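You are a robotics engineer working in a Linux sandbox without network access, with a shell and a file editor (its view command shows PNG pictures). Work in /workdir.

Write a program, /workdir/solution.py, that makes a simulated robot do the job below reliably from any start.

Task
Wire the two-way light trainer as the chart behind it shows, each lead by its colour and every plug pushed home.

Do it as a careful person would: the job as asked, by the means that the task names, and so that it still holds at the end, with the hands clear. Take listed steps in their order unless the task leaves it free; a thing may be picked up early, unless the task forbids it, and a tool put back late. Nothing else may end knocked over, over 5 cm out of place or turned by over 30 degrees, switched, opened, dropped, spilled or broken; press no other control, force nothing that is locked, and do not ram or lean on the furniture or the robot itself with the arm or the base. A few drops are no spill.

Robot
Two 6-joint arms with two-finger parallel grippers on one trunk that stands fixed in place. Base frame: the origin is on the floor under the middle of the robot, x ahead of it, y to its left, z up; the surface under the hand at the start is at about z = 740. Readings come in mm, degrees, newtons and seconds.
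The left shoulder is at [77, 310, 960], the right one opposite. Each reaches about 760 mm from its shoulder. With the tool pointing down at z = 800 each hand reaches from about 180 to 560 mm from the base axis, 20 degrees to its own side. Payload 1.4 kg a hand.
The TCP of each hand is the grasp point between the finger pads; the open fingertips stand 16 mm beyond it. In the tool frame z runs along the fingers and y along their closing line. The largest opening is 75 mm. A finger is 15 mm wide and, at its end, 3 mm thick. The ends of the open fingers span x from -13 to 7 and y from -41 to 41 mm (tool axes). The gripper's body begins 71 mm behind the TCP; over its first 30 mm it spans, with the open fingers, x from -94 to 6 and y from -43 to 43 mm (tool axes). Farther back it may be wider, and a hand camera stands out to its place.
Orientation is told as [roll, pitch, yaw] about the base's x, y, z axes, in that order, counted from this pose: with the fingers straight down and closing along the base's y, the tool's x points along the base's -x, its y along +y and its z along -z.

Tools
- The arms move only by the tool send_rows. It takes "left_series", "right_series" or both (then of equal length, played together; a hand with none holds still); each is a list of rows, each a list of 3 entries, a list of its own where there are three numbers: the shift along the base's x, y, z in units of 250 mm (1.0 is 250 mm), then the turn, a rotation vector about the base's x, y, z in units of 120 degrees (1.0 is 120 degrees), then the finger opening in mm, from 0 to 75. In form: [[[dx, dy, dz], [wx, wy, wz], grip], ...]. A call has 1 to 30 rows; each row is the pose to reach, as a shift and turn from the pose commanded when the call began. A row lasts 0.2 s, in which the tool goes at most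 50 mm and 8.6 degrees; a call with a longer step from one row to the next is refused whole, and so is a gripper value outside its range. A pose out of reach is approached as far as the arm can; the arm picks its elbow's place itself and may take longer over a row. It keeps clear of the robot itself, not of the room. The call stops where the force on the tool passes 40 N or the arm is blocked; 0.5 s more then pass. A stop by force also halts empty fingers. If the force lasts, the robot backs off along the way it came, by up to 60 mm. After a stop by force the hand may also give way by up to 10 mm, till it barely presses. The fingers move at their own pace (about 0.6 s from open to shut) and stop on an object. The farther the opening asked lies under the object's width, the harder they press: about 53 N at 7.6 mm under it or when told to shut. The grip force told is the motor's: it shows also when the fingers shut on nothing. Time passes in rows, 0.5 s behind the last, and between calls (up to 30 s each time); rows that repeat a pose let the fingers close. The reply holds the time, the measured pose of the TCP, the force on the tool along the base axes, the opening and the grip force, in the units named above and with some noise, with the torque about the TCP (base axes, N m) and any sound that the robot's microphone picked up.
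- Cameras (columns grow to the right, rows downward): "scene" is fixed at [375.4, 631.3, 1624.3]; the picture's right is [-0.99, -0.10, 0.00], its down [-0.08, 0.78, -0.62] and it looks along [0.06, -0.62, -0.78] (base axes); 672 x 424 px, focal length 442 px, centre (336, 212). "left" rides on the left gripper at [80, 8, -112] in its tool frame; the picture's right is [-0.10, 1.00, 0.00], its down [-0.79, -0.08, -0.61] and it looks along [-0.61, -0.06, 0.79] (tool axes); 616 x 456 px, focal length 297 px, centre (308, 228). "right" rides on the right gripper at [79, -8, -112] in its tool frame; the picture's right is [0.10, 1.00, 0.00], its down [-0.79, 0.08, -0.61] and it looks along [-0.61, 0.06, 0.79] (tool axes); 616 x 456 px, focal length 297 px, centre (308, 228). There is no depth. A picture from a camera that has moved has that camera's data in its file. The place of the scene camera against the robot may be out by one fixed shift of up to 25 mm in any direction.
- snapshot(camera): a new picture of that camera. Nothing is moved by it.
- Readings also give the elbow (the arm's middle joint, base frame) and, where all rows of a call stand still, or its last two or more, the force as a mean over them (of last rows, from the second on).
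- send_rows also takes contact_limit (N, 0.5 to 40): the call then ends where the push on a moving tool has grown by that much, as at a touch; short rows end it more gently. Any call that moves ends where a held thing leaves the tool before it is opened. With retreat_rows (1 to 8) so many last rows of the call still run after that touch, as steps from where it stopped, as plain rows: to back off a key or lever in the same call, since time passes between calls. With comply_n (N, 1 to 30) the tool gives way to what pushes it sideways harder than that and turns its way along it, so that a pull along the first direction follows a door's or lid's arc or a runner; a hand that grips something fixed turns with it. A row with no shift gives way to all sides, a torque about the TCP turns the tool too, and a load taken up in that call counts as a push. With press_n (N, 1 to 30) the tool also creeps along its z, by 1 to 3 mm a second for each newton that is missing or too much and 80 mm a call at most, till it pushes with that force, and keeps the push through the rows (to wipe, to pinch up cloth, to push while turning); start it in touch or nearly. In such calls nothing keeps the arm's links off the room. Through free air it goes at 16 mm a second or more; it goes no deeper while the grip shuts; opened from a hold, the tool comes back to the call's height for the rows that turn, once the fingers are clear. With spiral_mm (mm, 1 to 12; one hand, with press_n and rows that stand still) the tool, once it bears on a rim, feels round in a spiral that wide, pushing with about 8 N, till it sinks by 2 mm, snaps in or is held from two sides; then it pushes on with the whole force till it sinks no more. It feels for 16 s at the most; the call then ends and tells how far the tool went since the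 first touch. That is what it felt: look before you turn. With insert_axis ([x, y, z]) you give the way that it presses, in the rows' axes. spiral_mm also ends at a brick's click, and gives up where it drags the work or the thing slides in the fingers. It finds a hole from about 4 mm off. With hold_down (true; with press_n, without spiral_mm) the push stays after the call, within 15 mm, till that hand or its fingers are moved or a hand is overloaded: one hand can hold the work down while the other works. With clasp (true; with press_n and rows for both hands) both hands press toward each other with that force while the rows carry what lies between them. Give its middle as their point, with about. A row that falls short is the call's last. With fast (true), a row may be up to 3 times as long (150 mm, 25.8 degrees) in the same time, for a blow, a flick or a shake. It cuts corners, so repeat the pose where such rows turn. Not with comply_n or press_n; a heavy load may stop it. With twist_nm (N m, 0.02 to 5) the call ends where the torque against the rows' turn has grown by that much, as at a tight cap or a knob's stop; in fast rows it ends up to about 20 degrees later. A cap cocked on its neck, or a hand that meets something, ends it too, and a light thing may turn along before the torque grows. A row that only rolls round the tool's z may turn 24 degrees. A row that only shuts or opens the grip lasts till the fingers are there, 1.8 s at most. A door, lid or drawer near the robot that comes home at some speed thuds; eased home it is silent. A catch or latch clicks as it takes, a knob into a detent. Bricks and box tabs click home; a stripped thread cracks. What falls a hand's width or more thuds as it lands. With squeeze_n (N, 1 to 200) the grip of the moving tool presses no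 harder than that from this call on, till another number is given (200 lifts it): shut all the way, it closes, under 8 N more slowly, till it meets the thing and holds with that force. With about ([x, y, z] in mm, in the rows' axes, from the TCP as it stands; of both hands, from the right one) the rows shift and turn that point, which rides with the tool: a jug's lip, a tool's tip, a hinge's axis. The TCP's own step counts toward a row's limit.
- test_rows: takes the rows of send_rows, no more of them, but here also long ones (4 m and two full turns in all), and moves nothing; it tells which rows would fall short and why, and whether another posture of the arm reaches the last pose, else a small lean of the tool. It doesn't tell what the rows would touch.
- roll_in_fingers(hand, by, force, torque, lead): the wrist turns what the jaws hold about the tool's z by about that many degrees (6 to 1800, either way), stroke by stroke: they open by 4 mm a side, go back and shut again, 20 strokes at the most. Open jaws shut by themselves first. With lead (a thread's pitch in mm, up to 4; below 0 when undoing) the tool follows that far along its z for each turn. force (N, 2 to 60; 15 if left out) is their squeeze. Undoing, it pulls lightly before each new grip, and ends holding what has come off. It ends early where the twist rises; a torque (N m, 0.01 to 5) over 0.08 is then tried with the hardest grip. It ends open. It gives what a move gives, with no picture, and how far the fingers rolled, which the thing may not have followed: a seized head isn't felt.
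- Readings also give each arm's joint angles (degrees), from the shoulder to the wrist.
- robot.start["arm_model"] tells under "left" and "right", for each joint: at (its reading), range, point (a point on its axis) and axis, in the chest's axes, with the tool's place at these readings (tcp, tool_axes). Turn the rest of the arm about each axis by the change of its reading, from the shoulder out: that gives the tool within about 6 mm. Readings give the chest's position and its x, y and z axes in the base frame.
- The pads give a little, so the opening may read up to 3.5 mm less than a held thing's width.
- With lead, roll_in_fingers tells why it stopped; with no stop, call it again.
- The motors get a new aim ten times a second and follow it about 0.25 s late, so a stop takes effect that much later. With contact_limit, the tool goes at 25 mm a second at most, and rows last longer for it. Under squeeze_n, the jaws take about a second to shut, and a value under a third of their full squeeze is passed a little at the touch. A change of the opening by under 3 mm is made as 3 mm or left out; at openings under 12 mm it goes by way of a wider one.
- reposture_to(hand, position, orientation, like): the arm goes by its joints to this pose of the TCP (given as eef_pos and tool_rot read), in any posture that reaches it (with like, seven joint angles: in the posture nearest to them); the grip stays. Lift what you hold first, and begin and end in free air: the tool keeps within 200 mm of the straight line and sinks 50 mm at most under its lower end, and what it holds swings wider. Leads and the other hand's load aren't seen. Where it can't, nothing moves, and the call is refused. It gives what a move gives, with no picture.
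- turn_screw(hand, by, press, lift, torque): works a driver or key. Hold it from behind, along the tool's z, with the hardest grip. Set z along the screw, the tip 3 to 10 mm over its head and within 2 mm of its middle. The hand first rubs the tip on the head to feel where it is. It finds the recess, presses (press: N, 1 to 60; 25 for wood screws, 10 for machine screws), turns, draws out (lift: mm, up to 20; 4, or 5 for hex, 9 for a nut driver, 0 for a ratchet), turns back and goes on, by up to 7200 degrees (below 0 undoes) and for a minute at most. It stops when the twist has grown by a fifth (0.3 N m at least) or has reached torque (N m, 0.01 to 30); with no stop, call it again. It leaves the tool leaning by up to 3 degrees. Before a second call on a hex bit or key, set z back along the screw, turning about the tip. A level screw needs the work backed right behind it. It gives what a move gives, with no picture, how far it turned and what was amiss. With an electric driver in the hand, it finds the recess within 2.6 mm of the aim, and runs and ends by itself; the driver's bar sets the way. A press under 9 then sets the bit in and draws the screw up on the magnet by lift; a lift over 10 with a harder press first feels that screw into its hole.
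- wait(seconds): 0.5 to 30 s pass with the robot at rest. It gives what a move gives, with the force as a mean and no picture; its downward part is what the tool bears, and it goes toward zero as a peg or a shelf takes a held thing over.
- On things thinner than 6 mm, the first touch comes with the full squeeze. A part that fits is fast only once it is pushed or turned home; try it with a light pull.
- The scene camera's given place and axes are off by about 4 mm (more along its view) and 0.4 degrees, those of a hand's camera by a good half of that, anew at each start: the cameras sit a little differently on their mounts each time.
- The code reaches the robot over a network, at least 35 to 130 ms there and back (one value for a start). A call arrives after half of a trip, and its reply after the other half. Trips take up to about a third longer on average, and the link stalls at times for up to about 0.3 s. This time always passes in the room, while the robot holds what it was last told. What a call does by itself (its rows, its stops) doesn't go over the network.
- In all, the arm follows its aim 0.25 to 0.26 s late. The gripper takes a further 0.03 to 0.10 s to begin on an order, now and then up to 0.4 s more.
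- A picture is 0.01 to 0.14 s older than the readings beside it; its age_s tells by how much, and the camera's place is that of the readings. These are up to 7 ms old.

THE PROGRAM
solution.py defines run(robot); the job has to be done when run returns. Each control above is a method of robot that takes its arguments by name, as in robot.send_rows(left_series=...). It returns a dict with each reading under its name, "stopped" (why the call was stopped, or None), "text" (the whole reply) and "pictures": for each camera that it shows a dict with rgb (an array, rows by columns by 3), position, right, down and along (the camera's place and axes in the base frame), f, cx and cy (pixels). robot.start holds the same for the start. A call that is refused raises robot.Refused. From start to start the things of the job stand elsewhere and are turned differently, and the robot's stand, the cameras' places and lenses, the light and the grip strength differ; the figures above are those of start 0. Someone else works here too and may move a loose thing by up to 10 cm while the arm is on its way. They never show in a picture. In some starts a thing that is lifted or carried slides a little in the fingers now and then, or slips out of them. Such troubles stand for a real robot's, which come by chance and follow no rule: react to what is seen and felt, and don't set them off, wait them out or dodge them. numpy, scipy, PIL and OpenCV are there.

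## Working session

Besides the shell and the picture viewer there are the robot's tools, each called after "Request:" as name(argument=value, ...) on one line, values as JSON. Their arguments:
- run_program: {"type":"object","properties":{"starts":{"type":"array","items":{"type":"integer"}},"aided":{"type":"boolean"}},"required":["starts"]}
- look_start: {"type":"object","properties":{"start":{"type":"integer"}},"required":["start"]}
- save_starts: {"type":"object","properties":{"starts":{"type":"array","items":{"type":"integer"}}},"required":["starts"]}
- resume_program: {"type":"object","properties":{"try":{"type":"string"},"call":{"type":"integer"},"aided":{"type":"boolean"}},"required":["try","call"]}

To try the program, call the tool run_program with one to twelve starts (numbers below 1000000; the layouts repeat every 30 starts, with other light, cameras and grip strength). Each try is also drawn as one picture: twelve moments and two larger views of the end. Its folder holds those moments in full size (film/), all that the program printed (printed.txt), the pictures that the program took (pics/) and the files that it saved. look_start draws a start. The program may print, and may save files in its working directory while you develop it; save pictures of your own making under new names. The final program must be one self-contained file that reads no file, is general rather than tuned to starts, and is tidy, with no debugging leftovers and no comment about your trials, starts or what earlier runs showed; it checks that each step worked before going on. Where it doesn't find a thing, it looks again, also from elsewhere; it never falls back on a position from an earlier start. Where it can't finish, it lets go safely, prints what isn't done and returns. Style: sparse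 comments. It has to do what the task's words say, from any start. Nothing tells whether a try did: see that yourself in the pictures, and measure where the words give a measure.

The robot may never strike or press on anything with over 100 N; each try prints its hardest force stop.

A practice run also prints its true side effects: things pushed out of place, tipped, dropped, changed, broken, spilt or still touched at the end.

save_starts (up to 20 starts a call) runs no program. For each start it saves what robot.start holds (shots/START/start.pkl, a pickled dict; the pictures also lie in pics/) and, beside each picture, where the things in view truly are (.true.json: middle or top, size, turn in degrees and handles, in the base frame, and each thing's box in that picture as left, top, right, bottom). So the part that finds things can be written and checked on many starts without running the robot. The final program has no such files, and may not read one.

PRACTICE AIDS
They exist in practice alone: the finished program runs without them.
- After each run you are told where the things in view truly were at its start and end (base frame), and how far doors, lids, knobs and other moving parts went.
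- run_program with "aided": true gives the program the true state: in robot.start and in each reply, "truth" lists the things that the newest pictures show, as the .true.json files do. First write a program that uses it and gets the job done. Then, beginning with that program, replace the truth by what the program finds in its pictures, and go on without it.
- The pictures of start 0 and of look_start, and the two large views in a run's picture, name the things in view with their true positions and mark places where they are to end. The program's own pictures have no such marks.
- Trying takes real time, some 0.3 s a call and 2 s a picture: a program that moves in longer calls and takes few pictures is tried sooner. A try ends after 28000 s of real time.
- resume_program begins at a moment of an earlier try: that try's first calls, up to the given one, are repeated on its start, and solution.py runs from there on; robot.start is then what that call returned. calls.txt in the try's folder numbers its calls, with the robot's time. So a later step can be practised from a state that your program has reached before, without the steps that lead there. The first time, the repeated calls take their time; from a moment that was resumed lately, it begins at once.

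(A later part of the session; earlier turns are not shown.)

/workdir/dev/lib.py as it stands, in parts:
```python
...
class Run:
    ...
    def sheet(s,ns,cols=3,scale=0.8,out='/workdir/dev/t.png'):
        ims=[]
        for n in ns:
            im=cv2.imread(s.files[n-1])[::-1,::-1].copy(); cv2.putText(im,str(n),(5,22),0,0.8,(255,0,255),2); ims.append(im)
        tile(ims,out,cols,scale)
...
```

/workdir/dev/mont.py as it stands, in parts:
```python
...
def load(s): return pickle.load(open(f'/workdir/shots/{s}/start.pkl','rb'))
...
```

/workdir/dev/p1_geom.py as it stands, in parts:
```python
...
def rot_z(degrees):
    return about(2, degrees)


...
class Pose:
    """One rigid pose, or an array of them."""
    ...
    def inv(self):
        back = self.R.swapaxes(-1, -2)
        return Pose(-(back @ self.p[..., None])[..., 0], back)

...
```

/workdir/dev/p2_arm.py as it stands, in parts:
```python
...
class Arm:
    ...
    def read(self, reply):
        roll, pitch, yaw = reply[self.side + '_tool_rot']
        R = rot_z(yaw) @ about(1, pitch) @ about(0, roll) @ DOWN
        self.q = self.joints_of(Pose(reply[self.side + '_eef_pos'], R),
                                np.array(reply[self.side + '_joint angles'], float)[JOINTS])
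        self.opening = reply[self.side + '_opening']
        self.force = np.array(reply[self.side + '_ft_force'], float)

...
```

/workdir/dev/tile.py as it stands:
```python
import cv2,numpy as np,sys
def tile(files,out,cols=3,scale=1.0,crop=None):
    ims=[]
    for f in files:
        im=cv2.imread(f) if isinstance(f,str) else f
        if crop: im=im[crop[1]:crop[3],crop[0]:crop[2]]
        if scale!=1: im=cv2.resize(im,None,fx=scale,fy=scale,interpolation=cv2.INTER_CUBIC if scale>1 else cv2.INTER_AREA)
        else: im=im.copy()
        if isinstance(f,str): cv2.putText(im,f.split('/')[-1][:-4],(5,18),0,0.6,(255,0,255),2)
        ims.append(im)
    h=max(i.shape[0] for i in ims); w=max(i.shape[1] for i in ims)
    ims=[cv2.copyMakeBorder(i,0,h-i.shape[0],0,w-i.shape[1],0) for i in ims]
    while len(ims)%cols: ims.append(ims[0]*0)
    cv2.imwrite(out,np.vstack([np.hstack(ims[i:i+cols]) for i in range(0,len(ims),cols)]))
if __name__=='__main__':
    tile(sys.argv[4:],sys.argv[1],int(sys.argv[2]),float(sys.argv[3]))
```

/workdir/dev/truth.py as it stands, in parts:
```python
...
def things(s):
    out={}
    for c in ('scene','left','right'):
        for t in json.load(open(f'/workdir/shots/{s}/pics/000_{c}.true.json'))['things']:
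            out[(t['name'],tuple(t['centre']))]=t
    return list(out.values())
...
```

View /workdir/dev/t.png

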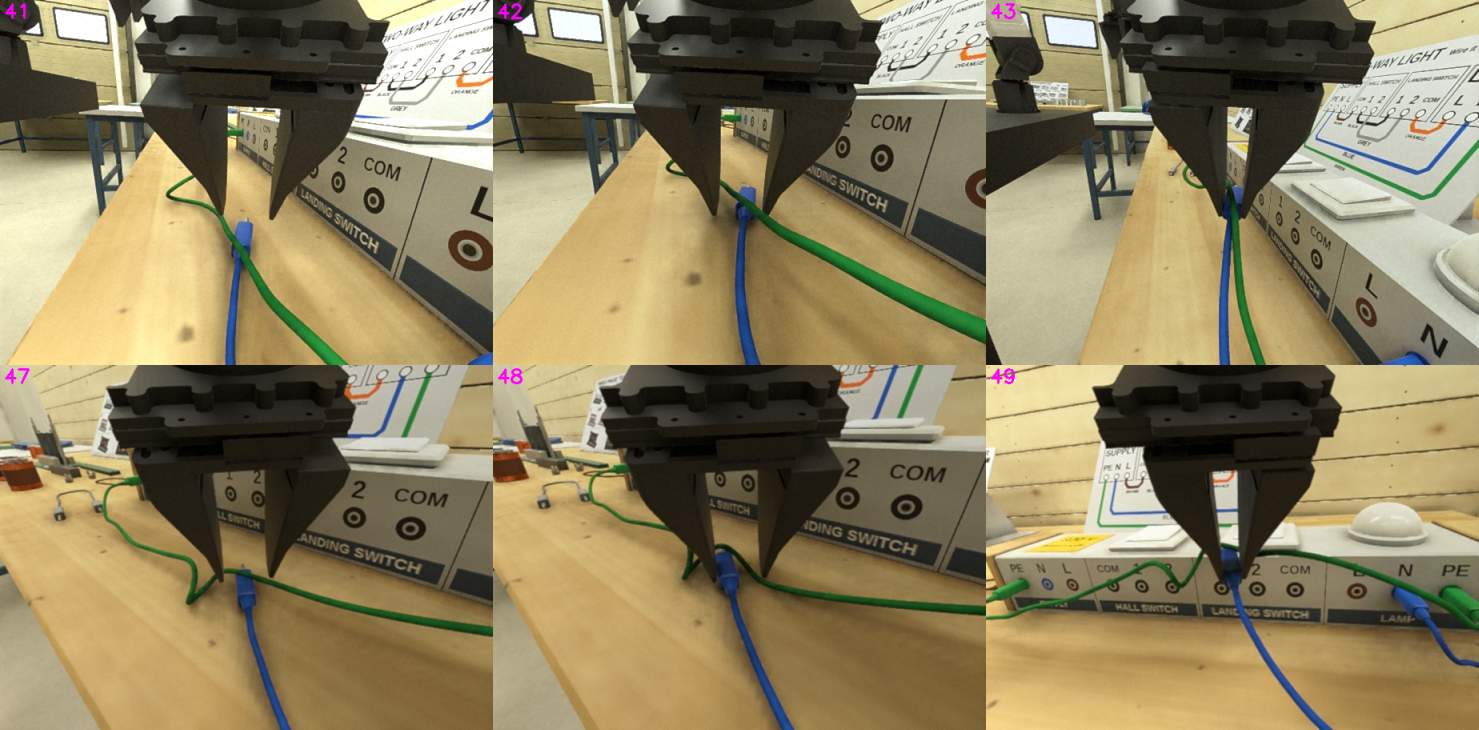

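View /workdir/dev/t2.png

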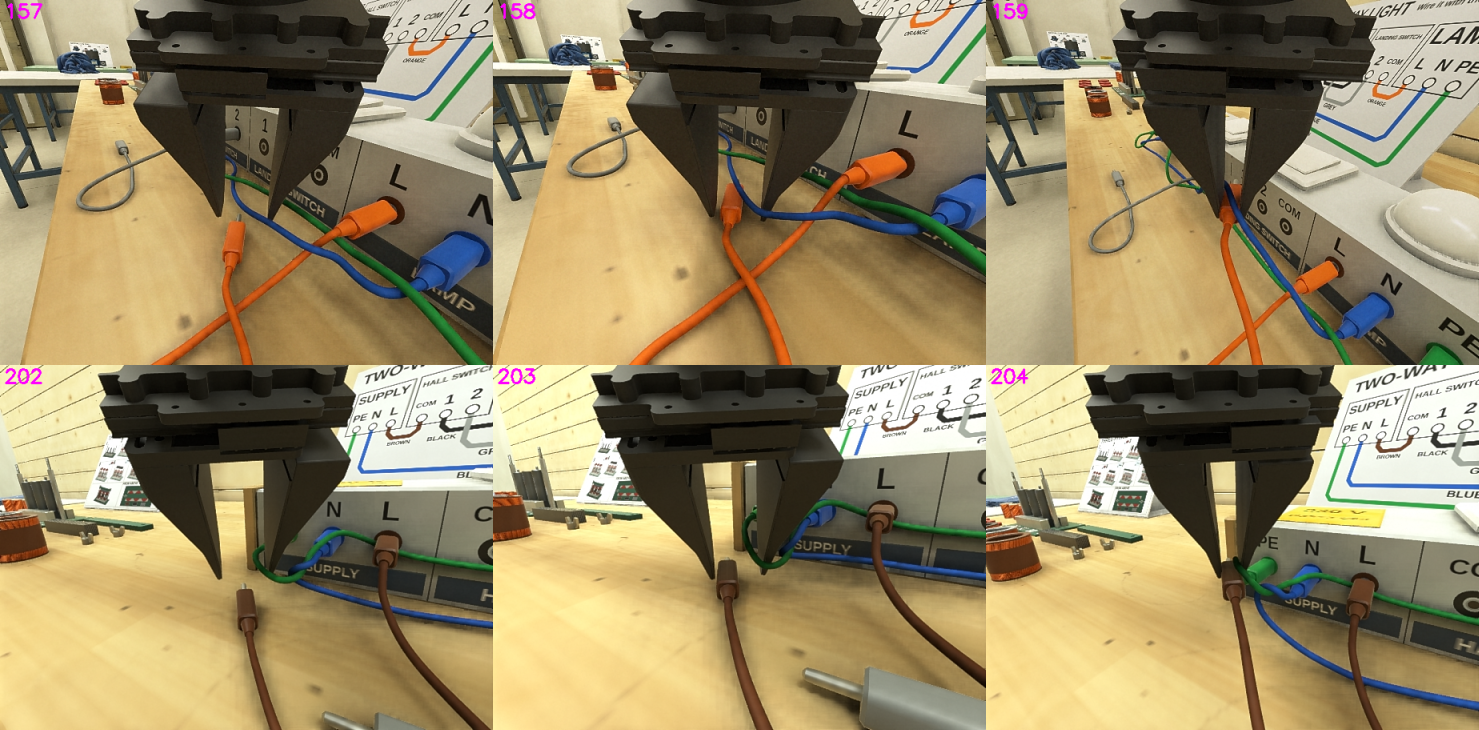

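```bash
cd /workdir/dev; cat truth.py t_plan.py; ls ../shots | wc -l
```

```text
import json,glob,numpy as np
def things(s):
    out={}
    for c in ('scene','left','right'):
        for t in json.load(open(f'/workdir/shots/{s}/pics/000_{c}.true.json'))['things']:
            out[(t['name'],tuple(t['centre']))]=t
    return list(out.values())
if __name__=='__main__':
    names=set()
    for s in range(32):
        T=things(s); names|={t['name'] for t in T}
        print(s,' | '.join(f"{t['name'][:3]} {t['centre'][0]:.0f},{t['centre'][1]:.0f},{t['centre'][2]:.0f} y{t['yaw']:.0f} t{t['tilt']}" for t in sorted(T,key=lambda t:t['name']) if 'plug' in t['name']))
    print(names)
exec(open('lib.py').read())
from truth import things
TR=pickle.load(open('trainers2.pkl','rb'))
for s in range(30):
    st=pickle.load(open(f'../shots/{s}/start.pkl','rb'))
    arms=[Arm(st,x) for x in SIDES]; cal=Calibration(arms); cal.place=np.r_[TR[s][0],TR[s][1]]
    P=Planner(cal,{}); out=[]; t0=time.time()
    for t in sorted(things(s),key=lambda t:t['name']):
        if 'plug' not in t['name']: continue
        c=t['name'].split()[0]; yaw=t['yaw']+90; p=np.array(t['centre'])-8*rot_z(yaw)[:,0]
        plug=lying(p[0],p[1],yaw); y=cal.trainer.inv()(plug.p)[1]
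        sock=min(CHART[c],key=lambda k:abs(SOCKET_Y[k]-y))
        pl=P.pick(plug,sock,arms)
        out.append(c[:3]+(' NONE' if pl.arm is None else f"{pl.arm.side[0].upper()}{pl.cost:.0f}"+('' if pl.direct else '*')+('r' if pl.turn else '')+(f't{pl.tilt:.0f}' if pl.tilt!=25 else '')+(f'/{pl.roll:.0f}' if pl.roll else '')+(f's{pl.skew:.0f}' if pl.skew else '')))
    print(s,' '.join(out),'|',''.join('.LRB'[sum((i+1)*np.isfinite(P.socket_cost(a,P.holds[:1],k)[0][0]) for i,a in enumerate(arms))] for k in range(12)),round(time.time()-t0,1))
print(len(P.open_hand))
40
```

```bash
cd /workdir/runs/014_start16; python3 - <<'E'
import cv2,glob
im=cv2.imread('film/11_740s.png'); print(im.shape)
E
cd /workdir/dev; cat > t_x.py <<'E'
exec(open('lib.py').read())
r=Run('014_start16'); r.sheet([30,53,61,77,83,89,95,104,110],out='/workdir/dev/t.png')
E
python3 t_x.py
```

```text
(400, 640, 3)
```

View /workdir/dev/t.png

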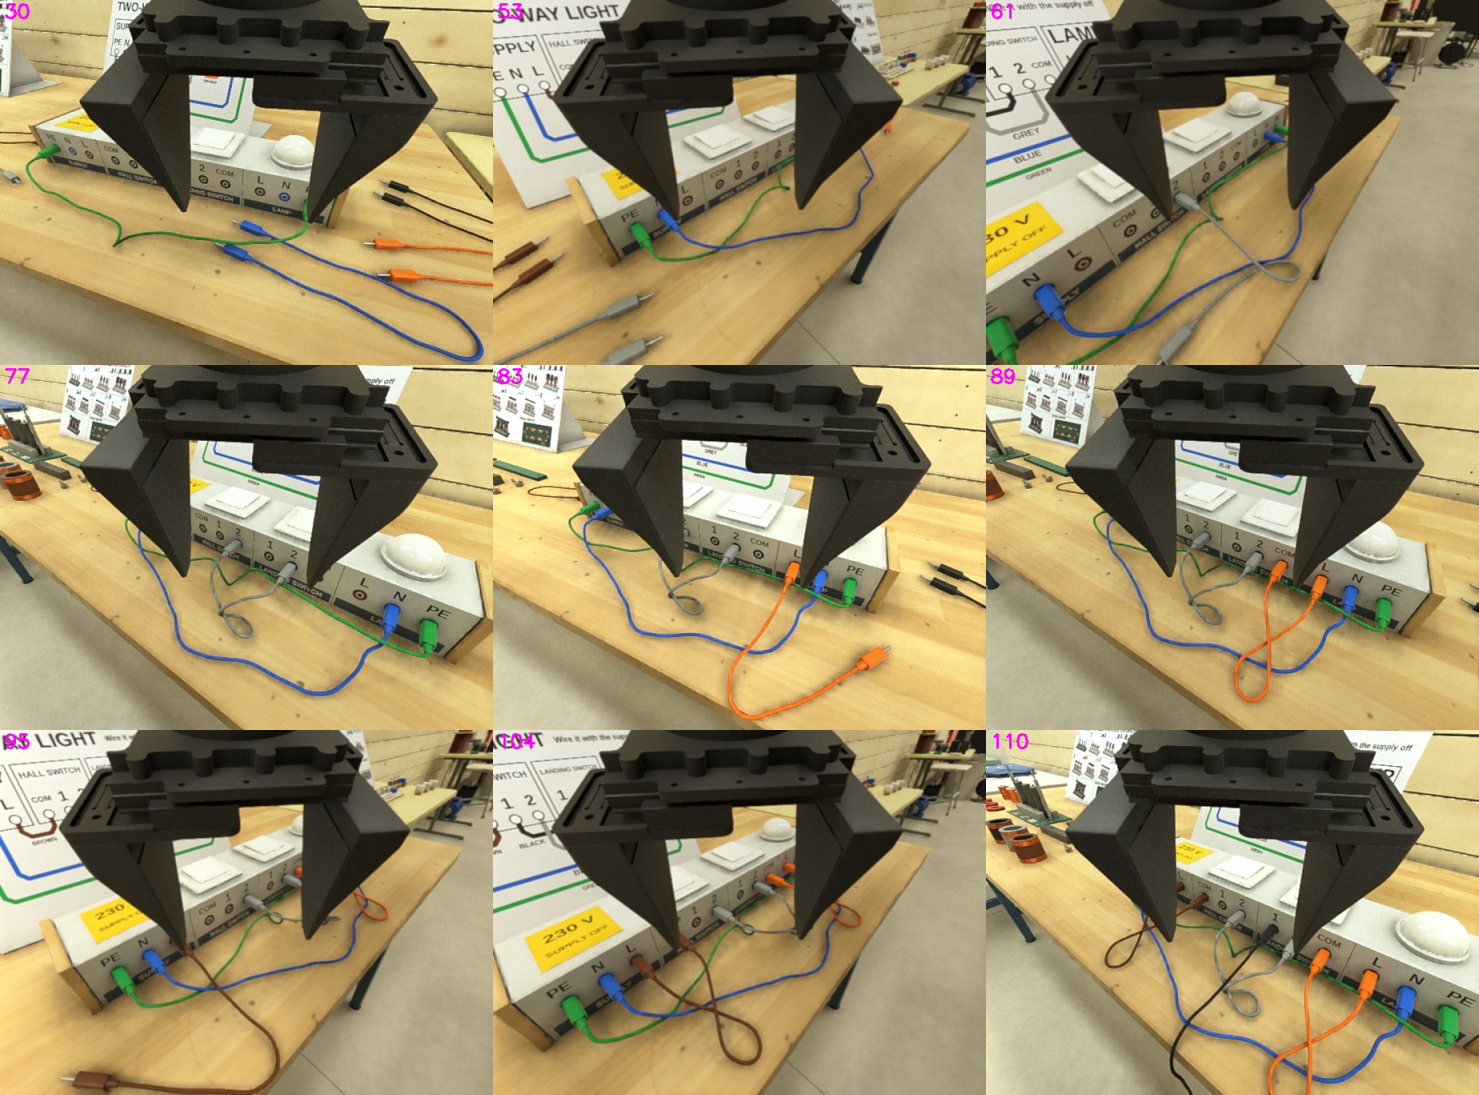

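```bash
cd /workdir/dev; cat > t_map.py <<'E'
exec(open('lib.py').read())
from truth import things
TR=pickle.load(open('trainers2.pkl','rb'))
COL=dict(green=(0,170,0),blue=(255,60,0),brown=(20,60,120),black=(0,0,0),grey=(150,150,150),orange=(0,130,255))
ims=[]
for s in range(30):
    T=Pose(TR[s][0],rot_z(TR[s][1])).inv(); k=0.3
    im=np.full((190,360,3),255,np.uint8)
    P=lambda p:(int(180-p[1]*k),int(110-p[0]*k))
    cv2.rectangle(im,P((0,271)),P((102,-271)),(200,200,200),-1); cv2.line(im,P((-188,600)),P((-188,-600)),(0,0,200),1)
    for y in (310,-310): cv2.circle(im,P(T(np.array([77,y,0.]))),4,(255,0,255),-1)
    for t in things(s):
        c=t['name'].split()[0]
        if 'plug' in t['name']:
            p=np.array(t['centre'],float); d=rot_z(t['yaw']+90)[:,0]
            cv2.line(im,P(T(p+20*d)),P(T(p-25*d)),COL[c],3); cv2.line(im,P(T(p)),P(T(p-(250 if c in('green','blue') else 150)*d)),COL[c],1)
        elif 'patch lead' in t['name']: cv2.circle(im,P(T(np.array(t['centre'],float))),3,COL[c],1)
    cv2.putText(im,f'{s} yaw{TR[s][1]:.0f}',(3,14),0,0.5,(0,0,0),1); cv2.rectangle(im,(0,0),(359,189),(0,0,0),1); ims.append(im)
tile(ims,'t.png',5,1)
E
python3 t_map.py
```

```text
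(no output)
```

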